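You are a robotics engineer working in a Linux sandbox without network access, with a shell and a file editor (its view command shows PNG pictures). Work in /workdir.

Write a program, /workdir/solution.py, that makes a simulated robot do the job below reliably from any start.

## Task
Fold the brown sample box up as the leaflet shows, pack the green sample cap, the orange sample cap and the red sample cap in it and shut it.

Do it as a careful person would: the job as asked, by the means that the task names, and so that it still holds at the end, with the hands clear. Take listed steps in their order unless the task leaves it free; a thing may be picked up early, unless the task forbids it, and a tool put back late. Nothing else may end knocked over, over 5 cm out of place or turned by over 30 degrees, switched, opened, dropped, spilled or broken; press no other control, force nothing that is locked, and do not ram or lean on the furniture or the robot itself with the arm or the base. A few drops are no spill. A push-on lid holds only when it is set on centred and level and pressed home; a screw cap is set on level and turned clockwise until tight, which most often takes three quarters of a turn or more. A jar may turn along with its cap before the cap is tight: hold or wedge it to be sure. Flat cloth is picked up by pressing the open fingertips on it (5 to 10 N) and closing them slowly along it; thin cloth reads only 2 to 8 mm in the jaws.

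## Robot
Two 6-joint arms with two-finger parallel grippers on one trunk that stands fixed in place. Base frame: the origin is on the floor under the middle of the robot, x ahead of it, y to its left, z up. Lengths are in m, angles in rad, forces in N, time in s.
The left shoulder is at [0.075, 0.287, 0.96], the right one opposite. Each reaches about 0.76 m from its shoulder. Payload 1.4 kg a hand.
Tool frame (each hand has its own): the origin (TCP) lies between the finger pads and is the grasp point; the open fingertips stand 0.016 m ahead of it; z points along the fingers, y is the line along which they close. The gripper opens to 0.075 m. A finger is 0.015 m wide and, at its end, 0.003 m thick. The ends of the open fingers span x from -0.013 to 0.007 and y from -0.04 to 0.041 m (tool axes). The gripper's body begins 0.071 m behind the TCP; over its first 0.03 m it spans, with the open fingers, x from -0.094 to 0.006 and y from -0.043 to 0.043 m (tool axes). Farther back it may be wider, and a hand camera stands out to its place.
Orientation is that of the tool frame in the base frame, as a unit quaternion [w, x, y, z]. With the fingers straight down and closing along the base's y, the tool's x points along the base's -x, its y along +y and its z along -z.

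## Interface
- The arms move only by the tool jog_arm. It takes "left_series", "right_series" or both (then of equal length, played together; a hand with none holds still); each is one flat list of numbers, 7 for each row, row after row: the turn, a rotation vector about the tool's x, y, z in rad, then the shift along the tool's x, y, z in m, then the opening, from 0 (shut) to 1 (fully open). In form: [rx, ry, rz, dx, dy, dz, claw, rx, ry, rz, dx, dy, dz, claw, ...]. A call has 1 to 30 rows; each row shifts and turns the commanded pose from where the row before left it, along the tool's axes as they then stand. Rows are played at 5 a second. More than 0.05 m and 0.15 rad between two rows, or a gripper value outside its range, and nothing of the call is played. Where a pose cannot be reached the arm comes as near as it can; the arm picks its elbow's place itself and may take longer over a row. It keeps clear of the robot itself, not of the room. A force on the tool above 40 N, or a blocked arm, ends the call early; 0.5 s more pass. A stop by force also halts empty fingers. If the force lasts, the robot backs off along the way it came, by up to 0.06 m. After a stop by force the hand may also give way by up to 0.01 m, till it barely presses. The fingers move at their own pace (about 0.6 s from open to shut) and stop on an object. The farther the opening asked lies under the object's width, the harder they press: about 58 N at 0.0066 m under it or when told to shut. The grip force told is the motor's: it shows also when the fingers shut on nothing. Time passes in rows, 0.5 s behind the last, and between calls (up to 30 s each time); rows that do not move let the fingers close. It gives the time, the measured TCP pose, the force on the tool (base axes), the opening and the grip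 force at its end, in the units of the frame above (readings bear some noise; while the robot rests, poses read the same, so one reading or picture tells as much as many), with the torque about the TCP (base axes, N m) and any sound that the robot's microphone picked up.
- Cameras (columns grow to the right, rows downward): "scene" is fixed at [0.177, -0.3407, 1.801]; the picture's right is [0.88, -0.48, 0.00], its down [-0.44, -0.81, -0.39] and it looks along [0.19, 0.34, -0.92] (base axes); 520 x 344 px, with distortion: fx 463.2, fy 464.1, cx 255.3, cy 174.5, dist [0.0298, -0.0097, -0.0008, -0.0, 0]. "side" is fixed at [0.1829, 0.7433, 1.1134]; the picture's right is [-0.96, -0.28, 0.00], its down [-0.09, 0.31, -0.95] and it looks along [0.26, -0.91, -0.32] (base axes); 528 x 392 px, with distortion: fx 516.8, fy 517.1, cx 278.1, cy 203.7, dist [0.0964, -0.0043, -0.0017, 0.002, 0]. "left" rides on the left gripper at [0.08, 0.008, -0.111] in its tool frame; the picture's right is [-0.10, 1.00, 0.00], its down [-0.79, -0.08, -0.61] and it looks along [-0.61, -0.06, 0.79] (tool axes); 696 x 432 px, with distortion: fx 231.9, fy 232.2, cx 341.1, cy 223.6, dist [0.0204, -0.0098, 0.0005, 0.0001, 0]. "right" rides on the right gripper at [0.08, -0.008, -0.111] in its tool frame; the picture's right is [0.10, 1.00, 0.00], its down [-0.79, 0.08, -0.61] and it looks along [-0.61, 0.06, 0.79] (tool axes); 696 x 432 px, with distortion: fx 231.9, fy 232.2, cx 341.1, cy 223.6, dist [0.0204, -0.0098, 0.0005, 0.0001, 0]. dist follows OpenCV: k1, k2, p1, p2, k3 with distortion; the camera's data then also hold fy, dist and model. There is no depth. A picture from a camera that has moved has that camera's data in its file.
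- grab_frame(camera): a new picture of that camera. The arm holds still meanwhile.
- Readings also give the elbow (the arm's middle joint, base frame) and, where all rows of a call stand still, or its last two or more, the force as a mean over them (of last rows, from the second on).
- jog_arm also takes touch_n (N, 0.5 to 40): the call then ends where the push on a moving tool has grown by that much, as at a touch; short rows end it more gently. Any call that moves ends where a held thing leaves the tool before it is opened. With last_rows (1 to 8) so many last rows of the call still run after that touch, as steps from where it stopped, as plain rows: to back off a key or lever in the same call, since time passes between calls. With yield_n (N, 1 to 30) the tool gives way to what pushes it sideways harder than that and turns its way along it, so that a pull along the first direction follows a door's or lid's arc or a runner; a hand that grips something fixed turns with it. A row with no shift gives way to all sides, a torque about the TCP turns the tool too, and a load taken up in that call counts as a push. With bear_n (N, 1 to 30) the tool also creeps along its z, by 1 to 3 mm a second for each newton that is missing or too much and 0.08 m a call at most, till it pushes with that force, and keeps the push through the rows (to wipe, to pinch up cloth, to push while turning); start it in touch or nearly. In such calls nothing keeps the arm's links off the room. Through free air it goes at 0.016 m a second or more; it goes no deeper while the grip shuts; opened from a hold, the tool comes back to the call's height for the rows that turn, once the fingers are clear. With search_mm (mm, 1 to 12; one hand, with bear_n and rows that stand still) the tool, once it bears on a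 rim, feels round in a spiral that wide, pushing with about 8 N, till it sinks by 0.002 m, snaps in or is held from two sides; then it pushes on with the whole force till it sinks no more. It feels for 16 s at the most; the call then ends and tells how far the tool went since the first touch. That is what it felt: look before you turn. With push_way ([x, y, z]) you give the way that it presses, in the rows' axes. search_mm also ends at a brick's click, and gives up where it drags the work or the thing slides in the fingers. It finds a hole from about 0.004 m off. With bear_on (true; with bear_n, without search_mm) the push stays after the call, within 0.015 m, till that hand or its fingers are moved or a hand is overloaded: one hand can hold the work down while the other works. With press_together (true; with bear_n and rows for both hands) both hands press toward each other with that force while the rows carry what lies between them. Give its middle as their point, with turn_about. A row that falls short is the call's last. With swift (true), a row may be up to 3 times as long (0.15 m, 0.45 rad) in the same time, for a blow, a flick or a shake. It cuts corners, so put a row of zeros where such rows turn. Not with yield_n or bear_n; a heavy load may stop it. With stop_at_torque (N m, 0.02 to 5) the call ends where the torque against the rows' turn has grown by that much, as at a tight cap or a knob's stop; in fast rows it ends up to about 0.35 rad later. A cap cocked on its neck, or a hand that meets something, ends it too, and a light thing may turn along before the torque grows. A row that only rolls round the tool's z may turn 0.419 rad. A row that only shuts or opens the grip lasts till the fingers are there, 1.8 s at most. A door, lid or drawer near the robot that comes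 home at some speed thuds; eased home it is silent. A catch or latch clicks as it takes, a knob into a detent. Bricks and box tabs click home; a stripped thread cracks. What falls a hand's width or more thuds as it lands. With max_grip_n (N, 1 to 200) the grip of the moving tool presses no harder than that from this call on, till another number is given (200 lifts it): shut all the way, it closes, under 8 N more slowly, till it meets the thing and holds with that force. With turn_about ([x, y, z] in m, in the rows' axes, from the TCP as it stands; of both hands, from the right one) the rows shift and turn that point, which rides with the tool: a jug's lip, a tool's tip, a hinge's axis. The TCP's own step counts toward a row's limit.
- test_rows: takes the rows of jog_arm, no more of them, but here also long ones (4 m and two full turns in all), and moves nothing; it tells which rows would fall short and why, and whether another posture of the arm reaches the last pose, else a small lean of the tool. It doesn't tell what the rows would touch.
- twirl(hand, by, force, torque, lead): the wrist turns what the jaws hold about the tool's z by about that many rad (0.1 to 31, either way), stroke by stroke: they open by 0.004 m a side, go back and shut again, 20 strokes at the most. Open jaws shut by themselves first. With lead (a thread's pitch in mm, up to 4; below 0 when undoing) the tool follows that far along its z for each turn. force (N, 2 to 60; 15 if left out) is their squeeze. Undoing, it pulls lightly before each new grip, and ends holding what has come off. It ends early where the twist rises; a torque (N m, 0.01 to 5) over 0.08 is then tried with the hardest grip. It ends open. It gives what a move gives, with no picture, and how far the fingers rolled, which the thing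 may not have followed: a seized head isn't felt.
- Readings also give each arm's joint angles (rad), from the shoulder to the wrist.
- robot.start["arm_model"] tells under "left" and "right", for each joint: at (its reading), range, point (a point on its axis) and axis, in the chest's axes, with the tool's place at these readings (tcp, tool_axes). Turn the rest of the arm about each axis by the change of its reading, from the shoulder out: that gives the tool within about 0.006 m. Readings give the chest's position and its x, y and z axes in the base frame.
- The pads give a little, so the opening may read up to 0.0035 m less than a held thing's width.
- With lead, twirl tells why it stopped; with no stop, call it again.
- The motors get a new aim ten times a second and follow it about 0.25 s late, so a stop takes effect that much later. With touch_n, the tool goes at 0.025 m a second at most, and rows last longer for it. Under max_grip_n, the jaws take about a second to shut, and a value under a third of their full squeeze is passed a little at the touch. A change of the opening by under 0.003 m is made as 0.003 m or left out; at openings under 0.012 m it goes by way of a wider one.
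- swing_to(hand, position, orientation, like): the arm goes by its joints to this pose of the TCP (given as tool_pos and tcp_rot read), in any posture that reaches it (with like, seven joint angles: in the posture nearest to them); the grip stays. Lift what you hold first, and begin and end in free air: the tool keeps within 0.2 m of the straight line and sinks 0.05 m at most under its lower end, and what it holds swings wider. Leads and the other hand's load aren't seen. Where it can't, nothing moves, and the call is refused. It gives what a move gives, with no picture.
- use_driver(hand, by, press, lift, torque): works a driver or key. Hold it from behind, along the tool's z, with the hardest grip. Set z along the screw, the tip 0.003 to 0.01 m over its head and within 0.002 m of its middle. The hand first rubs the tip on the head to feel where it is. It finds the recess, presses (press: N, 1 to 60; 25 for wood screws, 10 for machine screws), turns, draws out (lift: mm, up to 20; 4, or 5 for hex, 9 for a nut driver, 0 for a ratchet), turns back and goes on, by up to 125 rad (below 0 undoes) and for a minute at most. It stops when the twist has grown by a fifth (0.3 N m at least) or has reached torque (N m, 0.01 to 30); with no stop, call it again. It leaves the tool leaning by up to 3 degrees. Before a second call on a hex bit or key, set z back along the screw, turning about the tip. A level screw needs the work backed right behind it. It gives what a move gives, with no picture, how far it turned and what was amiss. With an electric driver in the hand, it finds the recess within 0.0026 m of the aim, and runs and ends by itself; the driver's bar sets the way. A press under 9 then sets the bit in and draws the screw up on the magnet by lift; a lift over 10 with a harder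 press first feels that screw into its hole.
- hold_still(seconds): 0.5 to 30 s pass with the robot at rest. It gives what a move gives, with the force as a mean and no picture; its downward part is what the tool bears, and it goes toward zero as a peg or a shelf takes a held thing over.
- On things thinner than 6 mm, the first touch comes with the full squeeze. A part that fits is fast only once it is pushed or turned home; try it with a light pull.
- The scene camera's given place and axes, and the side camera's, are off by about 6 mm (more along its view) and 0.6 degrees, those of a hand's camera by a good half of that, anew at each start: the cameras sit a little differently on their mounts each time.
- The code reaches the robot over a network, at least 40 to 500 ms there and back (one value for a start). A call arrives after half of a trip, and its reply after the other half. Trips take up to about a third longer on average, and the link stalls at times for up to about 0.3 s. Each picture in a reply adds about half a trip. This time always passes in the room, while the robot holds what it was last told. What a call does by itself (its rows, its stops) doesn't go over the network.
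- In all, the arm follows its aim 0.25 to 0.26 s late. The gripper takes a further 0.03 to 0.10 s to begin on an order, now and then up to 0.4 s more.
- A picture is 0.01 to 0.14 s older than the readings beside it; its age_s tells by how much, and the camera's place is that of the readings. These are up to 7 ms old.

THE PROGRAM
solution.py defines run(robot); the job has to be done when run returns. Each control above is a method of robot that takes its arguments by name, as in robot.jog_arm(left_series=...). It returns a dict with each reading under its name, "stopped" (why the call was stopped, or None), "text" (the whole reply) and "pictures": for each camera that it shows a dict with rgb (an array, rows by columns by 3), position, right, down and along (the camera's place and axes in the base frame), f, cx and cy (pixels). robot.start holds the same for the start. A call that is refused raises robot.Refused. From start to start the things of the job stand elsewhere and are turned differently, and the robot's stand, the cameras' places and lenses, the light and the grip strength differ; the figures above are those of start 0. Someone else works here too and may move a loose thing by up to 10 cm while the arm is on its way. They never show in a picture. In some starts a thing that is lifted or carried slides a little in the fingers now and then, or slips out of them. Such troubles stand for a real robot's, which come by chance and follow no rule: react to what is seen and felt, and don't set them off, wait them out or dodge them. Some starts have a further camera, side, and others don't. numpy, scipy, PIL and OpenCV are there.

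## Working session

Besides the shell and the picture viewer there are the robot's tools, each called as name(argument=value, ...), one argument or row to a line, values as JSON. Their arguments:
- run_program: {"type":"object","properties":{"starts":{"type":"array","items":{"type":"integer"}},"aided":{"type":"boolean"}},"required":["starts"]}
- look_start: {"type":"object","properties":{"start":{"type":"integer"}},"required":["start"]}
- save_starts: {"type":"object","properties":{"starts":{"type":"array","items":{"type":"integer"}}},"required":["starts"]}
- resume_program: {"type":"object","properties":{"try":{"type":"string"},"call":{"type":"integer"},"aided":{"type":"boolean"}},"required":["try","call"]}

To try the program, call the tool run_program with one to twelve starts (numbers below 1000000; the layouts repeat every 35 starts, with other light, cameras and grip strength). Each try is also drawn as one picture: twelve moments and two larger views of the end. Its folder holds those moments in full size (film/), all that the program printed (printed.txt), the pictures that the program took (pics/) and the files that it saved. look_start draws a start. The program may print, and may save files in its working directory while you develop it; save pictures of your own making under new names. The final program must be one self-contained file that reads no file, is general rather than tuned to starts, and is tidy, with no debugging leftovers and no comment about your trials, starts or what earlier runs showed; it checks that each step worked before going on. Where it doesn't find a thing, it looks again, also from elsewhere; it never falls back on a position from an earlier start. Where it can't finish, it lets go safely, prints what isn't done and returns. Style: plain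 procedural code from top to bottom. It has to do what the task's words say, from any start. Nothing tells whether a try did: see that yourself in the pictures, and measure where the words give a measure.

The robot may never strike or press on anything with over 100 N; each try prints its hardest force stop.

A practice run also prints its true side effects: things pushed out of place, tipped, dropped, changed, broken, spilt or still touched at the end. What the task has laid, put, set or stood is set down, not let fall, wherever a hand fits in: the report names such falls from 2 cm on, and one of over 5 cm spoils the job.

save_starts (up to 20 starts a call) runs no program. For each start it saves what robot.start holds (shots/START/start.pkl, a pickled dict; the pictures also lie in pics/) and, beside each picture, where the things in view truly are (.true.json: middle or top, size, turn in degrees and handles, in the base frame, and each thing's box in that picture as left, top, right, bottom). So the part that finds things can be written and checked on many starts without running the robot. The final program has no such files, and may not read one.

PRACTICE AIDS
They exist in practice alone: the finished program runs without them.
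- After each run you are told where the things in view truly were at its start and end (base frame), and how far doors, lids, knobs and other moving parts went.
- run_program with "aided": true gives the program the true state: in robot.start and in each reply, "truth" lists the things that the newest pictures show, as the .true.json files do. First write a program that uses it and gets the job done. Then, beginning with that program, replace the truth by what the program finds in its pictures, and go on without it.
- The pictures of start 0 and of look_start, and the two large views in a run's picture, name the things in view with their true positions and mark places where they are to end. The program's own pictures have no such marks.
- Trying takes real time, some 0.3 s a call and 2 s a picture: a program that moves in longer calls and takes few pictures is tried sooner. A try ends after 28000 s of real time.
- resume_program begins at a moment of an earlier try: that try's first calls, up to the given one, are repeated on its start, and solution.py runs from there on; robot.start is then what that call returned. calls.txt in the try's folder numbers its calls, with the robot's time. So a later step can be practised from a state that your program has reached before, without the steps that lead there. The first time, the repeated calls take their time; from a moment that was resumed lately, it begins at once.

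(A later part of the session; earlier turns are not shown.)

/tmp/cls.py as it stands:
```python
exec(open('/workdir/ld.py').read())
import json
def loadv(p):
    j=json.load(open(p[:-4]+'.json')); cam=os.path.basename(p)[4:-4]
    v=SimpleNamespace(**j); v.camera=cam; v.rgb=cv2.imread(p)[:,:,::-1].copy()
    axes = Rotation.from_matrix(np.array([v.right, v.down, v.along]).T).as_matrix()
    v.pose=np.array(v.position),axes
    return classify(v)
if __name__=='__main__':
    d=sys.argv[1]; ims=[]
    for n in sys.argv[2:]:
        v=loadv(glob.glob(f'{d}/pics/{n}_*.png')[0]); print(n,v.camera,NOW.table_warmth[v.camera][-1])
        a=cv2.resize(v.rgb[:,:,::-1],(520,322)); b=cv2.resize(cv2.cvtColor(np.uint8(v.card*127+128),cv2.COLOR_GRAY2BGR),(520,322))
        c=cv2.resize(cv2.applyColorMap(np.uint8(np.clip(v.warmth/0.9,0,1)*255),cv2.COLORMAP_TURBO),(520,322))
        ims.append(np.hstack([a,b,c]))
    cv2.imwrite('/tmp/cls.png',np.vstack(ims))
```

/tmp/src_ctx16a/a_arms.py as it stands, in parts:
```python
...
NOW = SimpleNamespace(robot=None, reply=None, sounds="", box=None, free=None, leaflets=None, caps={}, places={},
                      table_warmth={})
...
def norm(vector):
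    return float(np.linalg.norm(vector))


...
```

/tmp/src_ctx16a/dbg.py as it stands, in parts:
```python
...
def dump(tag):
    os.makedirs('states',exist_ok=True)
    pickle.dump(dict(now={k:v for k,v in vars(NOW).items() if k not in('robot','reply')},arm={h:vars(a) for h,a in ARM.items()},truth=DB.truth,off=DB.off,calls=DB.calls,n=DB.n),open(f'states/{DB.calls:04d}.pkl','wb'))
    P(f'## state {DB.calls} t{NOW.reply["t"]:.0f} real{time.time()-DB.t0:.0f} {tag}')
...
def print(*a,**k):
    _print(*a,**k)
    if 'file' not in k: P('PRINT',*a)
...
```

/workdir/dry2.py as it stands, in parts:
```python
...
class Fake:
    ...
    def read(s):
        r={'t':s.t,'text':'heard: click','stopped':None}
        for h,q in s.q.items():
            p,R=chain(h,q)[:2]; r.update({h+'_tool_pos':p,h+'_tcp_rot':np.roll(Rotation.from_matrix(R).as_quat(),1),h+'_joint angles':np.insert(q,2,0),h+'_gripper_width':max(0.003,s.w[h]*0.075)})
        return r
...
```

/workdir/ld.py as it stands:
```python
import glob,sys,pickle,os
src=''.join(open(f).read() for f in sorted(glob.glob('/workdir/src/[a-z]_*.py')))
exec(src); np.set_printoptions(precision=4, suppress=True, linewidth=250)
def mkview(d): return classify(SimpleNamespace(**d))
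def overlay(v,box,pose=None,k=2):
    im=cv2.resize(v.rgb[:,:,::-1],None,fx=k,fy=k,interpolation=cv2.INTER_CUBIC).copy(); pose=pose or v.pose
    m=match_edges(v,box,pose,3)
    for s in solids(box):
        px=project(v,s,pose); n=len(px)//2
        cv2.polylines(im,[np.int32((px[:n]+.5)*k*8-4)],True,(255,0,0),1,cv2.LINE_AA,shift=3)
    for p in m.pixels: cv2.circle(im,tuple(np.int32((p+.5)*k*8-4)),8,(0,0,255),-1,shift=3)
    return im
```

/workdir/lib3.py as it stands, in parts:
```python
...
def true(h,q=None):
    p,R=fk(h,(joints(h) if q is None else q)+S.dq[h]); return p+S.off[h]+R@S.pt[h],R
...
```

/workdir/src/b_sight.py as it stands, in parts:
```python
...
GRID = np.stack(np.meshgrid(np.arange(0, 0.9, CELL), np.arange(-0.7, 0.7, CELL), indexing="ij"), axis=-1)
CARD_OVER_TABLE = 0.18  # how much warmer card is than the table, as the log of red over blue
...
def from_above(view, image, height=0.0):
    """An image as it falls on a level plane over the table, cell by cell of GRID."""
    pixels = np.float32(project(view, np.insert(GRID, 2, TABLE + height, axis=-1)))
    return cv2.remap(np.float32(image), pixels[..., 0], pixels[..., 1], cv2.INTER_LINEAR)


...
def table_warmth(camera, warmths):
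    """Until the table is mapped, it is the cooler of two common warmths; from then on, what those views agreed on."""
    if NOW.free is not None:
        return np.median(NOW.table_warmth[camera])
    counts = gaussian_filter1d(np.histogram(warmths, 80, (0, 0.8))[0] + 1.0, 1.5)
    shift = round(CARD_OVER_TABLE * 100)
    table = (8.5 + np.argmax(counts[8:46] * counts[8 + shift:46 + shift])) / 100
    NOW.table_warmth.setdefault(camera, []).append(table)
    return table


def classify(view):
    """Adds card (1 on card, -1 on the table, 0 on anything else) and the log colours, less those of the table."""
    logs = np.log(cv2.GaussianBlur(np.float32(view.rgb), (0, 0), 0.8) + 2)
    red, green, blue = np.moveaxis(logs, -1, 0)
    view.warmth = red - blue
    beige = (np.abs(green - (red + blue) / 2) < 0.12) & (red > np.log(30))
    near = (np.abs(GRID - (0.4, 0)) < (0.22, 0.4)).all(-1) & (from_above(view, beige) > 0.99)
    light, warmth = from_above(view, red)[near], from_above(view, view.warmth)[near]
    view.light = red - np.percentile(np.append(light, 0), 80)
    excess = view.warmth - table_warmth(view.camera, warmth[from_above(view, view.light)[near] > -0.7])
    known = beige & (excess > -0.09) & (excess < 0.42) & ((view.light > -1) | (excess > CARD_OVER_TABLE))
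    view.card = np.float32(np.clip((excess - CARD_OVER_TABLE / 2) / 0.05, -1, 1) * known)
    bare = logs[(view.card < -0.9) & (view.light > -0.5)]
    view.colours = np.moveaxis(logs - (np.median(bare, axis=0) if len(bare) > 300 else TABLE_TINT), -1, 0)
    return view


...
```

```bash
cd /workdir; for s in 91 94 96; do echo == $s; awk '/step shutting/{f=1} f' runs/068_start$s/out.txt | cut -c1-200 | tail -22; done; ls -d runs/068*
```

```text
== 91
lower_lid:8      t1641 l[35 -2 103] e[-0 -2 3] w72 F[6 3 3] RS89 LFE90 RFE90 LBE90 RBE90 BW91 lid28 RW90 box[-1 -0 0.0]
lower_lid:8      t1642 l[21 -1 94] e[-2 -1 3] w72 F[6 2 1] RS89 LFE90 RFE90 LBE90 RBE90 BW91 lid42 RW90 box[-1 -0 0.0]
lower_lid:8      t1644 l[10 -1 83] e[-2 -1 3] w72 F[6 3 3] RS89 LFE90 RFE90 LBE90 RBE90 BW91 lid55 RW90 box[-1 -0 0.0]
lower_lid:13     t1647 l[67 -3 34] e[-2 -3 2] w72 F[5 3 4] RS89 LFE90 RFE90 LBE90 RBE90 BW91 lid61 RW90 box[-1 -0 0.0]
tuck_flap:2      t1650 r[-109 -11 133] e[1 -11 8] w0 F[-1 1 -2] RS89 LFE90 RFE90 LBE90 RBE90 BW91 lid61 RW90 box[-1 -0 0.1]
tuck_flap:3      t1653 r[-64 0 101] e[-1 0 -0] w38 F[1 0 2] RS89 LFE90 RFE90 LBE90 RBE90 BW91 lid61 RW90 box[-1 -0 -0.2]
tuck_flap:6      t1656 l[65 -3 34] e[-2 -3 3] w73 F[10 4 -0] r[-54 4 67] e[-2 4 -1] w38 F[-5 1 4] RS89 LFE90 RFE90 LBE90 BW90 lid69 LF106 RW90 box[-4 -0 0.4]
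tuck_flap:10     t1658 l[64 -3 34] e[-2 -3 3] w73 F[10 4 0] r[-53 5 62] e[-2 5 -1] w38 F[-5 0 4] RS89 LFE90 RFE90 LBE90 BW90 lid71 LF111 RW90 box[-4 -0 0.4]
tuck_flap:10     t1660 l[64 -2 35] e[-3 -2 3] w73 F[9 1 1] r[-53 4 62] e[-2 4 -1] w38 F[-5 1 4] RS89 LFE90 RFE90 LBE90 BW90 lid72 LF112 RW90 box[-4 -0 0.4]
tuck_flap:11     t1662 r[-53 5 43] e[-1 5 -3] w38 F[-4 0 3] RS89 LFE90 RFE90 LBE90 BW90 lid81 LF115 RW90 box[-4 -0 0.4]
close_lid:6      t1665 l[64 -5 32] e[-4 -5 1] w72 F[-1 -2 -2] r[-63 8 40] e[0 8 -5] w38 F[-0 -0 10] RS89 LFE90 RFE90 LBE89 RBE91 BW88 lid95 LF85 RW90 box[-7 2 -0.9]
draw_back:2      t1676 l[127 -5 47] e[-1 -5 -4] w72 F[-2 -2 -2] RS89 LFE90 RFE90 LBE89 RBE90 BW88 lid95 LF84 RW90 box[-7 2 -0.8]
lift_off:1       t1678 r[-61 -11 122] e[2 -11 3] w38 F[-1 -1 -2] RS90 LFE90 RFE90 LBE89 BW87 lid96 LF84 RW90 box[-8 2 -0.7]
rise:6           t1680 l[126 -7 156] e[-2 -7 0] w72 F[-1 1 -3] RS90 LFE90 RFE90 LBE89 BW87 lid96 LF84 RW90 box[-8 2 -0.7]
rise:6           t1681 r[-62 -9 159] e[1 -9 3] w38 F[1 -0 -1] RS90 LFE90 RFE90 LBE89 BW87 lid96 LF84 RW90 box[-8 2 -0.7]
survey:13        t1685 l[202 25 184] e[-2 -1 -2] w0 F[1 -0 -2] r[-89 70 188] e[5 3 2] w0 F[1 -3 1] RS90 LFE90 RFE90 LBE89 BW87 lid96 LF84 RW90 box[-8 2 -0.9]
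  measure v112 hits496 share0.97 1.6s LS89 RS93(90) LFE85(90) RFE86(90) LBE87 RBE88 FW91 WT89 IW91 BW88 lid91(96) LF84 LW89 RW92
SURVEY 0.362 -0.115 96.7 LS89 RS93(90) LFE85(90) RFE86(90) LBE87 RBE88 FW91 WT89 IW91 BW88 lid91(96) LF84 LW89 RW92 box[-0 0 0.2]
## state 719 t1685 real3195 survey
rest:3           t1690 l[424 41 173] e[1 -2 3] w0 F[-1 -3 0] r[-210 120 173] e[2 2 3] w0 F[0 -3 1] RS90 LFE90 RFE90 LBE89 lid96 RW90 box[-0 0 0.2]
PRINT The box is folded, packed and shut.
## state 720 t1690 real3202 end
== 94
lower_lid:8      t1212 l[22 0 91] e[-0 0 -1] w72 F[5 5 2] RS90 LFE90 RFE90 LBE90 RBE90 WT90 IW88 BW91 lid44 LF57 RW90 box[1 -1 0.5]
lower_lid:8      t1213 l[12 0 84] e[-0 0 5] w72 F[6 4 2] RS90 LFE90 RFE90 LBE90 RBE90 WT90 IW88 BW91 lid54 LF57 RW90 box[1 -1 0.5]
lower_lid:13     t1215 l[69 -2 32] e[-1 -2 0] w72 F[5 3 5] RS90 LFE90 RFE90 LBE90 RBE90 WT90 IW88 BW91 lid63 LF57 RW90 box[1 -1 0.5]
tuck_flap:2      t1218 r[-110 -5 131] e[-0 -5 6] w0 F[-0 1 -1] RS90 LFE90 RFE90 LBE90 RBE90 WT90 IW88 BW91 lid64 LF57 RW90 box[1 -1 0.4]
tuck_flap:3      t1220 r[-62 -2 104] e[1 -2 3] w38 F[2 -5 0] RS90 LFE90 RFE90 LBE90 RBE90 WT90 IW89 BW91 lid65 LF57 RW90 box[0 -0 0.3]
tuck_flap:4      t1222 r[-63 2 100] e[-0 2 -1] w38 F[1 -0 2] RS90 LFE90 RFE90 LBE90 RBE90 WT90 IW89 BW91 lid65 LF57 RW90 box[0 -0 0.3]
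tuck_flap:6      t1224 l[64 1 32] e[-3 1 0] w72 F[9 5 2] r[-56 0 65] e[-3 0 -3] w38 F[-5 -0 3] RS90 LFE90 RFE90 LBE90 RBE89 WT90 IW89 BW89 lid74 LF99 RW90 box[-4 -0 0.5]
tuck_flap:10     t1226 l[65 0 32] e[-2 0 0] w72 F[10 5 2] r[-56 2 59] e[-5 2 -4] w38 F[-5 -1 3] RS90 LFE90 RFE90 LBE89 RBE89 WT90 IW89 BW88 lid77 LF100 RW90 box[-4 -0 0.5]
tuck_flap:10     t1227 l[65 1 31] e[-1 1 -0] w72 F[10 4 2] r[-55 2 58] e[-4 2 -5] w38 F[-5 -0 3] RS90 LFE90 RFE90 LBE89 RBE89 IW89 BW87 lid78 LF104 RW90 box[-4 0 0.1]
tuck_flap:11     t1229 r[-55 2 44] e[-2 2 -2] w38 F[-5 -0 3] RS90 LFE90 RFE90 LBE89 IW89 BW86 lid86 LF105 RW90 box[-4 0 0.1]
close_lid:6      t1232 l[61 -1 34] e[-7 -1 2] w72 F[-1 -4 -2] r[-64 3 42] e[-1 3 -2] w38 F[-1 1 11] RS90 LFE90 RFE90 LBE89 RBE89 IW89 BW87 lid96 LF84 RW90 box[-9 2 -1.7]
draw_back:2      t1242 l[126 -4 54] e[-2 -4 2] w72 F[-2 -4 -2] RS90 LFE90 RFE90 LBE89 RBE89 IW89 BW87 lid96 LF83 RW90 box[-9 2 -1.8]
lift_off:1       t1244 r[-61 -9 121] e[2 -9 2] w38 F[-1 -0 -1] RS90 LFE90 RFE90 LBE89 RBE89 IW89 BW87 lid96 LF84 RW90 box[-9 2 -1.7]
rise:6           t1245 l[126 -6 164] e[-2 -6 4] w72 F[-0 1 -2] RS90 LFE90 RFE90 LBE89 RBE89 IW89 BW87 lid96 LF84 RW90 box[-9 2 -1.8]
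rise:6           t1246 r[-63 -6 159] e[-0 -6 -1] w38 F[1 1 -2] RS90 LFE90 RFE90 LBE89 RBE89 IW89 BW87 lid96 LF84 RW90 box[-9 2 -1.8]
survey:13        t1249 l[184 30 192] e[-1 1 2] w0 F[0 0 -3] r[-109 68 195] e[3 -2 5] w0 F[1 -4 1] RS90 LFE90 RFE90 LBE89 RBE89 IW89 BW87 lid96 LF84 RW90 box[-9 2 -1.7]
  measure v103 hits439 share0.89 1.7s LS90 RS93(90) LFE86(90) RFE86(90) LBE87 RBE88 FW90 WT89 IW91 BW87 lid104(96) LF55(84) LW89 RW92
SURVEY 0.420 -0.061 95.9 LS90 RS93(90) LFE86(90) RFE86(90) LBE87 RBE88 FW90 WT89 IW91 BW87 lid104(96) LF55(84) LW89 RW92 box[1 0 0.4]
## state 638 t1249 real2337 survey
rest:3           t1253 l[372 112 175] e[-2 0 5] w0 F[-1 -3 1] r[-260 174 175] e[3 -4 5] w0 F[-1 -3 -1] RS90 LFE90 RFE90 LBE89 RBE89 IW89 lid96 LF84 RW90 box[1 0 0.4]
PRINT The box is folded, packed and shut.
## state 639 t1253 real2342 end
== 96
lower_lid:8      t1259 l[22 1 92] e[-0 1 1] w72 F[6 3 3] RS90 LFE90 RFE90 LBE90 WT94 IW85 BW91 lid42 RW90 box[2 2 0.1]
lower_lid:8      t1260 l[10 0 83] e[-2 0 4] w72 F[5 4 2] RS90 LFE90 RFE90 LBE90 WT94 IW85 BW91 lid55 RW90 box[2 2 0.1]
lower_lid:13     t1263 l[67 -2 30] e[-2 -2 -2] w72 F[5 3 4] RS90 LFE90 RFE90 LBE90 WT94 IW85 BW91 lid63 RW90 box[2 2 0.1]
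tuck_flap:2      t1265 r[-110 -5 130] e[0 -5 5] w0 F[-0 0 -2] RS90 LFE90 RFE90 LBE90 WT94 IW85 BW91 lid64 RW90 box[2 2 -0.0]
tuck_flap:3      t1268 r[-65 -1 107] e[-2 -1 5] w38 F[2 -3 1] RS90 LFE90 RFE90 LBE90 WT94 IW85 BW91 lid64 RW90 box[2 2 -0.0]
tuck_flap:4      t1269 r[-64 -1 102] e[-1 -1 0] w38 F[-0 -1 2] RS90 LFE90 RFE90 LBE90 WT94 IW85 BW91 lid64 RW90 box[2 2 -0.0]
tuck_flap:6      t1272 l[65 1 30] e[-2 1 -2] w73 F[10 3 3] r[-57 3 65] e[-4 3 -3] w39 F[-5 -0 4] RS90 LFE90 RFE90 LBE89 WT94 IW85 BW89 lid74 LF99 RW90 box[-1 3 0.0]
tuck_flap:10     t1273 l[65 0 30] e[-1 0 -2] w73 F[10 3 3] r[-57 3 58] e[-6 3 -5] w39 F[-6 -0 4] RS90 LFE90 RFE90 LBE89 WT94 IW85 BW87 lid79 LF100 RW90 box[-1 3 0.0]
tuck_flap:10     t1274 l[66 -0 30] e[-0 -0 -2] w73 F[10 2 3] r[-55 4 58] e[-4 4 -5] w39 F[-6 -0 3] RS90 LFE90 RFE90 LBE89 WT94 IW85 BW85 lid80 LF101 RW90 box[-1 3 0.0]
tuck_flap:11     t1276 r[-55 3 44] e[-3 3 -2] w39 F[-5 0 3] RS90 LFE90 RFE90 LBE89 WT94 IW85 BW86 lid87 LF104 RW89 box[-1 3 0.0]
close_lid:6      t1279 l[61 -4 34] e[-7 -4 3] w72 F[-0 -1 1] r[-64 1 42] e[-1 1 -2] w38 F[-0 -1 12] RS90 LFE90 RFE90 LBE89 WT94 IW86 BW87 lid96 LF84 RW89 box[-6 1 -1.2]
draw_back:2      t1289 l[124 -7 54] e[-4 -7 3] w72 F[-2 -3 -2] RS90 LFE90 RFE90 LBE89 WT94 IW86 BW87 lid96 LF83 RW89 box[-6 1 -0.9]
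lift_off:1       t1290 r[-60 -8 120] e[3 -8 0] w38 F[0 1 -2] RS90 LFE90 RFE90 LBE89 WT94 IW86 BW87 lid96 LF83 RW89 box[-6 1 -0.8]
rise:6           t1292 l[124 -7 162] e[-4 -7 2] w72 F[0 0 -2] RS90 LFE90 RFE90 LBE89 WT94 IW86 BW87 lid96 LF83 RW89 box[-6 1 -0.9]
rise:6           t1293 r[-62 -7 160] e[1 -7 -1] w38 F[0 1 -2] RS90 LFE90 RFE90 LBE89 WT94 IW86 BW87 lid96 LF83 RW89 box[-6 1 -0.9]
survey:13        t1296 l[182 30 191] e[-4 1 1] w0 F[1 -0 -2] r[-109 67 192] e[2 -3 2] w0 F[1 -3 1] RS90 LFE90 RFE90 LBE89 WT94 IW86 BW87 lid96 LF83 RW89 box[-6 1 -0.9]
  measure v110 hits433 share0.93 1.3s LS89 RS92(90) LFE86(90) RFE86(90) LBE87 RBE89 FW89 WT89(94) IW91(86) BW87 lid103(96) LF57(83) LW90 RW91(89)
SURVEY 0.382 -0.056 96.7 LS89 RS92(90) LFE86(90) RFE86(90) LBE87 RBE89 FW89 WT89(94) IW91(86) BW87 lid103(96) LF57(83) LW90 RW91(89) box[3 2 0.5]
## state 687 t1296 real2436 survey
rest:3           t1299 l[362 65 174] e[-5 -5 4] w0 F[-0 -3 -0] r[-268 140 172] e[1 -4 2] w0 F[-1 -2 1] RS90 LFE90 RFE90 LBE89 WT94 IW86 lid96 LF83 RW89 box[3 2 0.5]
PRINT The box is folded, packed and shut.
## state 688 t1299 real2441 end
runs/068_start100
runs/068_start101
runs/068_start104
runs/068_start76
runs/068_start80
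runs/068_start83
runs/068_start85
runs/068_start88
runs/068_start90
runs/068_start91
runs/068_start94
runs/068_start96
```

```bash
cd /workdir; for d in runs/068*; do echo "$d $(grep -E '^tuck_flap:(6|10|11)|^close_lid:6|^lift_off' <(awk '/step shutting/{f=1} f' $d/out.txt) | head -7 | sed -E 's/.*(BW[0-9]+)? (lid[0-9]+)( LF[0-9]+)?.*/\2\3/' | tr '\n' '|')"; done; for d in runs/07[0-3]*; do echo $d; grep -E '^tuck_flap:(6|10|11)|^close_lid|^lift_off|SURVEY|PRINT' $d/out.txt | sed -E 's/(RS|LS|LFE|RFE|LBE|RBE|WT|IW|RW|LW|FW)[0-9]+(\([0-9]+\))? //g' | cut -c1-170 | head -24; done
```

```text
runs/068_start100 lid73 LF100|lid76 LF102|lid77 LF105|lid85 LF108|lid95 LF84|lid96 LF83|
runs/068_start101 lid81 LF70|lid82 LF68|lid82 LF68|lid82 LF68|lid82 LF68|lid82 LF68|lid82 LF67|
runs/068_start104 lid73 LF101|lid76 LF104|lid77 LF107|lid86 LF110|lid96 LF84|lid96 LF84|
runs/068_start76 lid68 LF111|lid71 LF114|lid71 LF115|lid80 LF116|lid94 LF85|lid95 LF85|
runs/068_start80 lid76 LF92|lid80 LF93|lid81 LF94|lid88 LF96|lid96 LF83|lid96 LF83|
runs/068_start83 lid72 LF97|lid75 LF99|lid76 LF100|lid87 LF102|lid96 LF84|lid96 LF83|
runs/068_start85 lid70 LF103|lid72 LF108|lid72 LF111|lid80 LF114|lid95 LF85|lid95 LF84|
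runs/068_start88 lid76 LF80|lid80 LF76|lid80 LF76|lid80 LF76|lid80 LF76|lid80 LF79|lid80 LF79|
runs/068_start90 lid70 LF108|lid72 LF112|lid72 LF112|lid80 LF113|lid95 LF84|lid96 LF84|
runs/068_start91 lid69 LF106|lid71 LF111|lid72 LF112|lid81 LF115|lid95 LF85|lid96 LF84|
runs/068_start94 lid74 LF99|lid77 LF100|lid78 LF104|lid86 LF105|lid96 LF84|lid96 LF84|
runs/068_start96 lid74 LF99|lid79 LF100|lid80 LF101|lid87 LF104|lid96 LF84|lid96 LF83|
runs/070_start101
tuck_flap:6      t1293 l[63 3 29] e[-4 3 -2] w72 F[8 2 4] r[-59 1 64] e[-6 1 -4] w38 F[-5 -1 4] BW88 lid76 LF95 box[-8 1 -0.5]
tuck_flap:10     t1295 l[63 3 29] e[-4 3 -2] w72 F[9 1 4] r[-58 1 59] e[-7 1 -4] w38 F[-6 -1 4] BW87 lid80 LF96 box[-8 1 -0.4]
tuck_flap:10     t1296 l[64 2 29] e[-3 2 -2] w72 F[8 3 3] r[-57 1 59] e[-6 1 -4] w38 F[-6 -0 3] BW85 lid82 LF97 box[-8 2 0.0]
tuck_flap:11     t1298 r[-57 2 42] e[-4 2 -4] w39 F[-6 -1 3] BW86 lid88 LF100 box[-8 2 -0.5]
close_lid:7      t1301 l[61 -3 42] e[-7 -3 11] w72 F[-1 -3 -1] r[-63 5 42] e[0 5 -2] w38 F[0 -2 12] BW87 lid96 LF83 box[-12 3 -1.2]
lift_off:1       t1313 r[-61 -10 118] e[2 -10 -2] w38 F[-0 1 -1] BW87 lid96 LF83 box[-12 3 -1.0]
SURVEY 0.408 -0.063 96.6 BW88 lid91(96) LF84 box[-1 -1 0.4]
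runs/071_start101
tuck_flap:6      t1298 l[65 5 29] e[-2 5 -3] w72 F[8 2 2] r[-52 2 67] e[0 2 -1] w38 F[-4 0 4] BW89 lid70 LF108 box[-5 1 0.9]
tuck_flap:10     t1299 l[65 5 29] e[-2 5 -3] w72 F[8 2 2] r[-52 3 61] e[-1 3 -2] w38 F[-5 -0 4] BW89 lid73 LF112 box[-5 1 0.9]
tuck_flap:10     t1300 l[65 5 29] e[-2 5 -3] w72 F[8 4 1] r[-52 3 61] e[-1 3 -2] w38 F[-4 -0 4] BW88 lid74 LF113 box[-5 1 0.9]
tuck_flap:11     t1303 r[-52 3 43] e[1 3 -3] w38 F[-4 -0 3] BW86 lid85 LF114 box[-6 0 0.9]
close_lid:7      t1306 l[64 0 39] e[-4 0 7] w72 F[-1 -4 -2] r[-60 2 42] e[3 2 -3] w38 F[1 -2 12] BW88 lid95 LF85 box[-8 -1 0.8]
lift_off:1       t1317 r[-61 -9 119] e[2 -9 -0] w38 F[-0 0 -2] BW87 lid96 LF84 box[-8 -1 0.9]
SURVEY 0.413 -0.058 98.3 BW88 lid91(96) LF84 box[-1 -1 0.5]
runs/072_start101
tuck_flap:6      t1301 l[56 6 26] e[-11 6 -5] w71 F[6 2 -0] r[-40 1 72] e[13 1 4] w38 F[-3 -1 6] BW89 lid77 LF47 box[-17 3 0.4]
tuck_flap:10     t1302 l[57 6 25] e[-10 6 -6] w71 F[6 3 -1] r[-39 2 69] e[12 2 5] w38 F[-4 1 6] BW89 lid78 LF47 box[-17 3 0.4]
tuck_flap:10     t1304 l[59 6 24] e[-8 6 -7] w71 F[5 4 -2] r[-39 2 68] e[12 2 4] w38 F[-2 1 6] BW89 lid79 LF47 box[-17 3 0.4]
tuck_flap:11     t1306 r[-40 2 55] e[13 2 9] w38 F[-1 1 8] BW90 lid85 LF39 box[-17 2 0.5]
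tuck_flap:10     t1308 l[62 4 25] e[-5 4 -7] w71 F[3 2 -3] r[-39 -0 60] e[10 -0 -3] w38 F[-3 1 1] BW90 lid83 LF47 box[-16 1 0.5]
tuck_flap:10     t1309 l[61 4 26] e[-6 4 -5] w71 F[2 3 -3] r[-40 -1 61] e[8 -1 -2] w38 F[-1 -0 0] BW90 lid82 LF47 box[-17 1 0.9]
tuck_flap:11     t1311 r[-43 -0 55] e[7 -0 9] w38 F[-0 -0 6] BW90 lid85 LF38 box[-18 1 0.3]
tuck_flap:10     t1313 l[58 2 29] e[-8 2 -2] w72 F[1 0 -3] r[-45 -1 60] e[1 -1 -2] w38 F[-1 1 -1] BW90 lid82 LF47 box[-20 1 0.0]
tuck_flap:10     t1314 l[58 -0 30] e[-8 -0 -1] w72 F[0 1 -3] r[-46 -0 60] e[1 -0 -2] w38 F[-0 -0 -2] BW90 lid82 LF47 box[-20 1 0.0]
tuck_flap:11     t1317 r[-45 2 55] e[3 2 9] w38 F[-1 -1 6] BW90 lid85 LF38 box[-20 2 0.5]
tuck_flap:10     t1318 l[60 -2 33] e[-7 -2 2] w72 F[-1 -1 -2] r[-43 1 61] e[1 1 -1] w38 F[-1 0 -2] BW89 lid83 LF47 box[-21 2 0.4]
tuck_flap:10     t1320 l[63 -3 33] e[-4 -3 1] w72 F[-2 -2 -2] r[-43 0 62] e[1 0 -1] w38 F[-0 1 -1] BW89 lid83 LF47 box[-21 2 0.4]
tuck_flap:11     t1322 r[-44 2 56] e[2 2 9] w38 F[-1 -1 6] BW89 lid86 LF37 box[-20 3 0.0]
PRINT shut the lid: the flap doesn't get past the front wall
SURVEY 0.429 -0.181 277.9 BW52 lid69(51) LF57(49) box[22 4 -179.5]
PRINT shut the lid: a joint of the right arm is at its limit for [ 0.421 -0.119  0.859]
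SURVEY 0.430 -0.202 97.9 BW53 lid50 LF57(49) box[-1 -6 0.5]
tuck_flap:6      t1405 l[62 6 29] e[-5 6 -3] w73 F[12 6 2] r[-57 -0 65] e[-5 -0 -3] w38 F[-6 -0 4] BW85 lid79 LF97 box[-9 -2 0.1]
tuck_flap:10     t1407 l[62 7 28] e[-4 7 -3] w73 F[12 6 2] r[-58 0 60] e[-7 0 -4] w39 F[-5 -0 4] BW85 lid81 LF99 box[-9 -2 0.1]
tuck_flap:10     t1408 l[62 6 29] e[-4 6 -3] w73 F[9 3 2] r[-56 1 60] e[-5 1 -4] w39 F[-6 -1 3] BW85 lid81 LF104 box[-9 -2 0.2]
tuck_flap:11     t1410 r[-57 1 43] e[-4 1 -3] w39 F[-5 5 2] BW86 lid88 LF106 box[-8 -2 0.1]
close_lid:7      t1413 l[61 4 38] e[-7 4 6] w72 F[-3 -4 -3] r[-62 10 41] e[1 10 -3] w38 F[-0 -1 12] BW87 lid96 LF83 box[-12 2 -2.9]
lift_off:1       t1425 r[-62 -10 117] e[1 -10 -2] w38 F[1 0 -2] BW87 lid96 LF83 box[-12 2 -2.9]
SURVEY 0.425 -0.213 94.8 BW87 lid91(96) LF84 box[-2 -5 0.2]
runs/073_start101
tuck_flap:6      t1301 l[56 6 26] e[-11 6 -5] w71 F[5 2 -0] r[-41 2 72] e[12 2 4] w38 F[-4 0 5] BW90 lid76 LF47 box[-15 1 1.3]
tuck_flap:10     t1302 l[57 6 25] e[-10 6 -7] w71 F[6 2 -1] r[-39 3 69] e[12 3 5] w38 F[-4 -0 7] BW90 lid78 LF47 box[-15 1 1.3]
tuck_flap:10     t1304 l[58 5 25] e[-8 5 -7] w71 F[4 2 -2] r[-39 3 67] e[12 3 4] w38 F[-3 1 6] BW90 lid78 LF47 box[-15 1 1.3]
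tuck_flap:11     t1306 r[-39 3 54] e[14 3 8] w38 F[-1 1 8] BW90 lid86 LF35 box[-15 1 1.7]
tuck_flap:10     t1308 l[61 3 25] e[-6 3 -7] w71 F[4 2 -2] r[-40 -1 61] e[9 -1 -2] w38 F[-3 2 -0] BW90 lid83 LF47 box[-14 -2 1.3]
tuck_flap:10     t1309 l[60 3 27] e[-6 3 -5] w71 F[2 2 -3] r[-40 -1 62] e[9 -1 -1] w38 F[-1 0 -1] BW90 lid82 LF47 box[-15 -2 1.4]
tuck_flap:11     t1311 r[-43 -1 56] e[8 -1 9] w38 F[0 0 7] BW91 lid85 LF39 box[-16 -1 1.3]
tuck_flap:10     t1313 l[59 0 29] e[-7 0 -2] w72 F[0 1 -3] r[-44 0 59] e[3 0 -3] w38 F[-1 0 -2] BW90 lid83 LF47 box[-17 -1 1.8]
tuck_flap:10     t1314 l[60 -1 31] e[-7 -1 -1] w72 F[0 1 -3] r[-43 -0 62] e[3 -0 -1] w38 F[-0 0 -1] BW90 lid82 LF47 box[-17 -1 1.3]
tuck_flap:11     t1317 r[-45 1 56] e[3 1 10] w38 F[0 0 6] BW91 lid84 LF41 box[-17 0 1.3]
tuck_flap:10     t1318 l[62 1 31] e[-5 1 -0] w72 F[-1 -1 -2] r[-43 -1 63] e[1 -1 0] w38 F[-0 0 -2] BW89 lid83 LF47 box[-18 -1 1.3]
tuck_flap:10     t1320 l[63 1 31] e[-3 1 -0] w72 F[-1 -1 -2] r[-43 -1 63] e[1 -1 1] w38 F[-0 -0 -2] BW89 lid82 LF47 box[-18 -2 1.4]
tuck_flap:11     t1322 r[-45 3 55] e[1 3 8] w38 F[-1 -0 6] BW90 lid85 LF37 box[-18 2 0.9]
lift_off:1       t1325 r[-40 -11 110] e[5 -11 4] w38 F[-0 1 -1] BW91 lid85 LF37 box[-18 2 1.1]
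PRINT shut the lid: the flap doesn't get past the front wall
SURVEY 0.414 -0.083 99.2 BW52 lid50 LF56(47) box[-1 -3 0.2]
tuck_flap:6      t1387 l[66 4 29] e[-1 4 -3] w73 F[9 4 2] r[-52 1 67] e[0 1 -1] w38 F[-5 -1 3] BW84 lid76 LF103 box[-6 -2 0.5]
tuck_flap:10     t1388 l[65 4 28] e[-1 4 -3] w73 F[9 5 2] r[-51 0 61] e[-0 0 -2] w38 F[-4 -1 4] BW85 lid78 LF108 box[-6 -2 0.5]
tuck_flap:10     t1390 l[65 4 28] e[-1 4 -3] w73 F[9 5 2] r[-51 1 61] e[-0 1 -2] w38 F[-4 -0 3] BW85 lid78 LF109 box[-6 -2 0.5]
tuck_flap:11     t1392 r[-53 1 45] e[-1 1 -1] w38 F[-4 -1 3] BW86 lid85 LF109 box[-6 -2 0.5]
close_lid:7      t1395 l[61 -1 44] e[-8 -1 13] w72 F[-2 -4 -2] r[-63 5 42] e[-0 5 -3] w38 F[0 -1 12] BW87 lid96 LF84 box[-11 -1 -1.2]
lift_off:1       t1406 r[-60 -13 121] e[3 -13 1] w38 F[0 0 -1] BW87 lid96 LF83 box[-11 -1 -1.2]
SURVEY 0.414 -0.094 97.5 BW88 lid90(96) LF84 box[-0 -3 0.3]
```

```bash
cd /workdir; cat > /tmp/casts.py <<'EOF'
exec(open('/workdir/ld.py').read())
import json
res=[]
for d in sorted(glob.glob('shots/*'),key=lambda s:int(s[6:])):
    S=pickle.load(open(d+'/start.pkl','rb'))
    T=json.load(open(d+'/pics/000_scene.true.json'))['things']
    b=[t for t in T if t['name']=='brown sample box'][0]
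    for cam in ('scene','left','right'):
        v=SimpleNamespace(**S['pictures'][cam],camera=cam)
        v.pose=np.array(v.position),Rotation.from_matrix(np.array([v.right, v.down, v.along]).T).as_matrix()
        NOW.table_warmth={}
        classify(v)
        logs=np.log(cv2.GaussianBlur(np.float32(v.rgb),(0,0),0.8)+2); r,g,bl=np.moveaxis(logs,-1,0)
        R=from_above(v,r);W=from_above(v,r-bl);G=from_above(v,g-(r+bl)/2); ok=(from_above(v,np.ones_like(r))>.99)
        dist=np.linalg.norm(GRID-b['centre'][:2],axis=-1)
        near=(np.abs(GRID-(0.43,0))<(0.12,0.28)).all(-1)&ok
        if near.sum()<200: continue
        br=np.percentile(R[near],80)
        card=(dist<0.06)&ok&(R>br-.6); tab=near&(dist>0.2)&(R>br-.3)
        if card.sum()<100 or tab.sum()<100: continue
        res.append((int(d[6:]),cam,np.median(W[tab]),np.median(W[card]),np.median(G[tab]),np.median(G[card]),np.exp(np.median(R[tab])),NOW.table_warmth[cam][0]))
A=np.array([r[2:] for r in res]); print(len(A))
A=np.c_[A,A[:,1]-A[:,0],A[:,5]-A[:,0]]
for n,c in zip('Wtab Wcard Gtab Gcard Rtab est diff esterr'.split(),A.T): print(n,np.round(np.percentile(c,[0,1,5,25,50,75,95,99,100]),3))
for r,a in zip(res,A):
    if abs(a[7])>0.03 or a[0]<0.1 or a[0]>.42 or abs(a[2])>.08 or abs(a[3])>.08 or a[6]<.13: print(r[:2],np.round(a,3))
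pickle.dump(res,open('/tmp/casts.pkl','wb'))
EOF
python3 /tmp/casts.py
```

```text
224
Wtab [0.016 0.093 0.159 0.209 0.246 0.284 0.346 0.367 0.379]
Wcard [0.229 0.309 0.348 0.4   0.432 0.471 0.537 0.568 0.575]
Gtab [-0.007 -0.002  0.009  0.025  0.033  0.042  0.055  0.059  0.086]
Gcard [-0.006  0.001  0.013  0.031  0.041  0.049  0.058  0.065  0.086]
Rtab [121.074 128.843 143.689 160.944 173.611 184.595 210.12  226.622 236.839]
est [0.085 0.127 0.156 0.215 0.245 0.285 0.345 0.373 0.385]
diff [0.157 0.161 0.169 0.18  0.187 0.198 0.215 0.241 0.352]
esterr [-0.028 -0.019 -0.016 -0.007 -0.001  0.006  0.016  0.046  0.169]
(19, 'scene') [  0.016   0.368  -0.007   0.034 165.144   0.185   0.352   0.169]
(27, 'scene') [  0.335   0.57    0.043   0.051 175.97    0.365   0.236   0.03 ]
(32, 'left') [  0.275   0.454   0.086   0.086 178.593   0.275   0.179  -0.   ]
(1020, 'scene') [  0.163   0.419   0.011   0.043 176.134   0.225   0.257   0.062]
(1026, 'scene') [  0.087   0.324   0.033   0.052 166.582   0.135   0.238   0.048]
(1029, 'scene') [  0.284   0.501   0.007   0.016 182.078   0.315   0.217   0.031]
(237854, 'left') [  0.047   0.229   0.044   0.053 183.479   0.085   0.183   0.038]
```

```bash
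cd /workdir; python3 - <<'EOF'
import re
p='src/b_sight.py'; s=open(p).read()
old=s[s.index("    counts = gaussian_filter1d(np.histogram(warmths"):s.index("    NOW.table_warmth.setdefault")]
new='''    counts, limits = np.histogram(warmths, 100, (-0.2, 0.8))
    counts, shift = gaussian_filter1d(counts + 1.0, 1.5), round(CARD_OVER_TABLE * 100)
    choices = limits[:-1 - shift] + 0.005
    table = choices[np.argmax(counts[:-shift] * counts[shift:] * np.exp(-((choices - 0.26) / 0.19) ** 4))]
'''
s=s.replace(old,new)
s=s.replace("beige = (np.abs(green - (red + blue) / 2) < 0.12)","beige = (np.abs(green - (red + blue) / 2 - 0.015) < 0.13)")
open(p,'w').write(s)
EOF
python3 /tmp/casts.py
cat > /tmp/casts2.py <<'EOF'
exec(open('/tmp/cls.py').read().split("if __name__")[0])
for d in sorted(glob.glob('runs/074*')):
    NOW.table_warmth={}
    for p in sorted(glob.glob(d+'/pics/*.png'))[:21]:
        if 'side' in p or '000_' in p: continue
        loadv(p)
    print(d[9:],{k:np.round(np.array(v)*100).astype(int).tolist() for k,v in NOW.table_warmth.items()})
EOF
python3 /tmp/casts2.py
```

```text
224
Wtab [0.016 0.093 0.159 0.209 0.246 0.284 0.346 0.367 0.379]
Wcard [0.229 0.309 0.348 0.4   0.432 0.471 0.537 0.568 0.575]
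Gtab [-0.007 -0.002  0.009  0.025  0.033  0.042  0.055  0.059  0.086]
Gcard [-0.006  0.001  0.013  0.031  0.041  0.049  0.058  0.065  0.086]
Rtab [121.074 128.843 143.689 160.944 173.611 184.595 210.12  226.622 236.839]
est [0.045 0.127 0.165 0.215 0.245 0.285 0.345 0.373 0.385]
diff [0.157 0.161 0.169 0.18  0.187 0.198 0.215 0.241 0.352]
esterr [-0.028 -0.019 -0.016 -0.007 -0.001  0.005  0.014  0.044  0.169]
(19, 'scene') [  0.016   0.368  -0.007   0.034 165.144   0.185   0.352   0.169]
(27, 'scene') [  0.335   0.57    0.043   0.051 175.97    0.365   0.236   0.03 ]
(32, 'left') [  0.275   0.454   0.086   0.086 178.593   0.275   0.179  -0.   ]
(1020, 'scene') [  0.163   0.419   0.011   0.043 176.134   0.225   0.257   0.062]
(1026, 'scene') [  0.087   0.324   0.033   0.052 166.582   0.135   0.238   0.048]
(1029, 'scene') [  0.284   0.501   0.007   0.016 182.078   0.315   0.217   0.031]
(237854, 'left') [  0.047   0.229   0.044   0.053 183.479   0.045   0.183  -0.002]
start237854 {'scene': [28], 'left': [4, 4, 4, 4, 4, 6, 6, 4], 'right': [22, 24, 22, 22, 24, 22, 22, 22]}
start326933 {'scene': [28], 'left': [28, 28, 26, 26, 28, 28, 28, 28], 'right': [28, 28, 28, 28, 28, 28, 28, 28]}
start414772 {'scene': [24], 'left': [14, 14, 13, 13, 14, 14, 14, 14], 'right': [22, 22, 21, 21, 22, 21, 22, 22]}
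start429608 {'scene': [16], 'left': [20, 20, 18, 18, 20, 20, 20, 20], 'right': [22, 22, 22, 22, 22, 22, 22, 22]}
start437406 {'scene': [20], 'left': [20, 20, 18, 20, 20, 20, 20, 20], 'right': [26, 26, 26, 26, 26, 26, 26, 26]}
start468661 {'scene': [34], 'left': [34, 34, 32, 32, 32, 34, 34, 34], 'right': [40, 40, 40, 40, 40, 38, 40, 40]}
start538290 {'scene': [26], 'left': [32, 32, 32, 32, 32, 32, 34, 32], 'right': [32, 32, 32, 32, 32, 30, 32, 32]}
start551207 {'scene': [16], 'left': [22, 22, 22, 22, 22, 24, 24, 24], 'right': [26, 26, 26, 26, 26, 26, 26, 28]}
start6337 {'scene': [20], 'left': [24, 26, 24, 24, 26, 26, 26, 26], 'right': [29, 29, 29, 29, 29, 29, 29, 30]}
start689854 {'scene': [34], 'left': [32, 32, 32, 32, 32, 32, 32, 32], 'right': [28, 29, 28, 28, 29, 28, 29, 29]}
start745739 {'scene': [26], 'left': [26, 26, 26, 26, 26, 26, 26, 26], 'right': [18, 18, 18, 18, 18, 18, 18, 18]}
start895827 {'scene': [21], 'left': [21, 21, 21, 21, 22, 22, 21, 21], 'right': [20, 20, 20, 20, 20, 20, 20, 20]}
```

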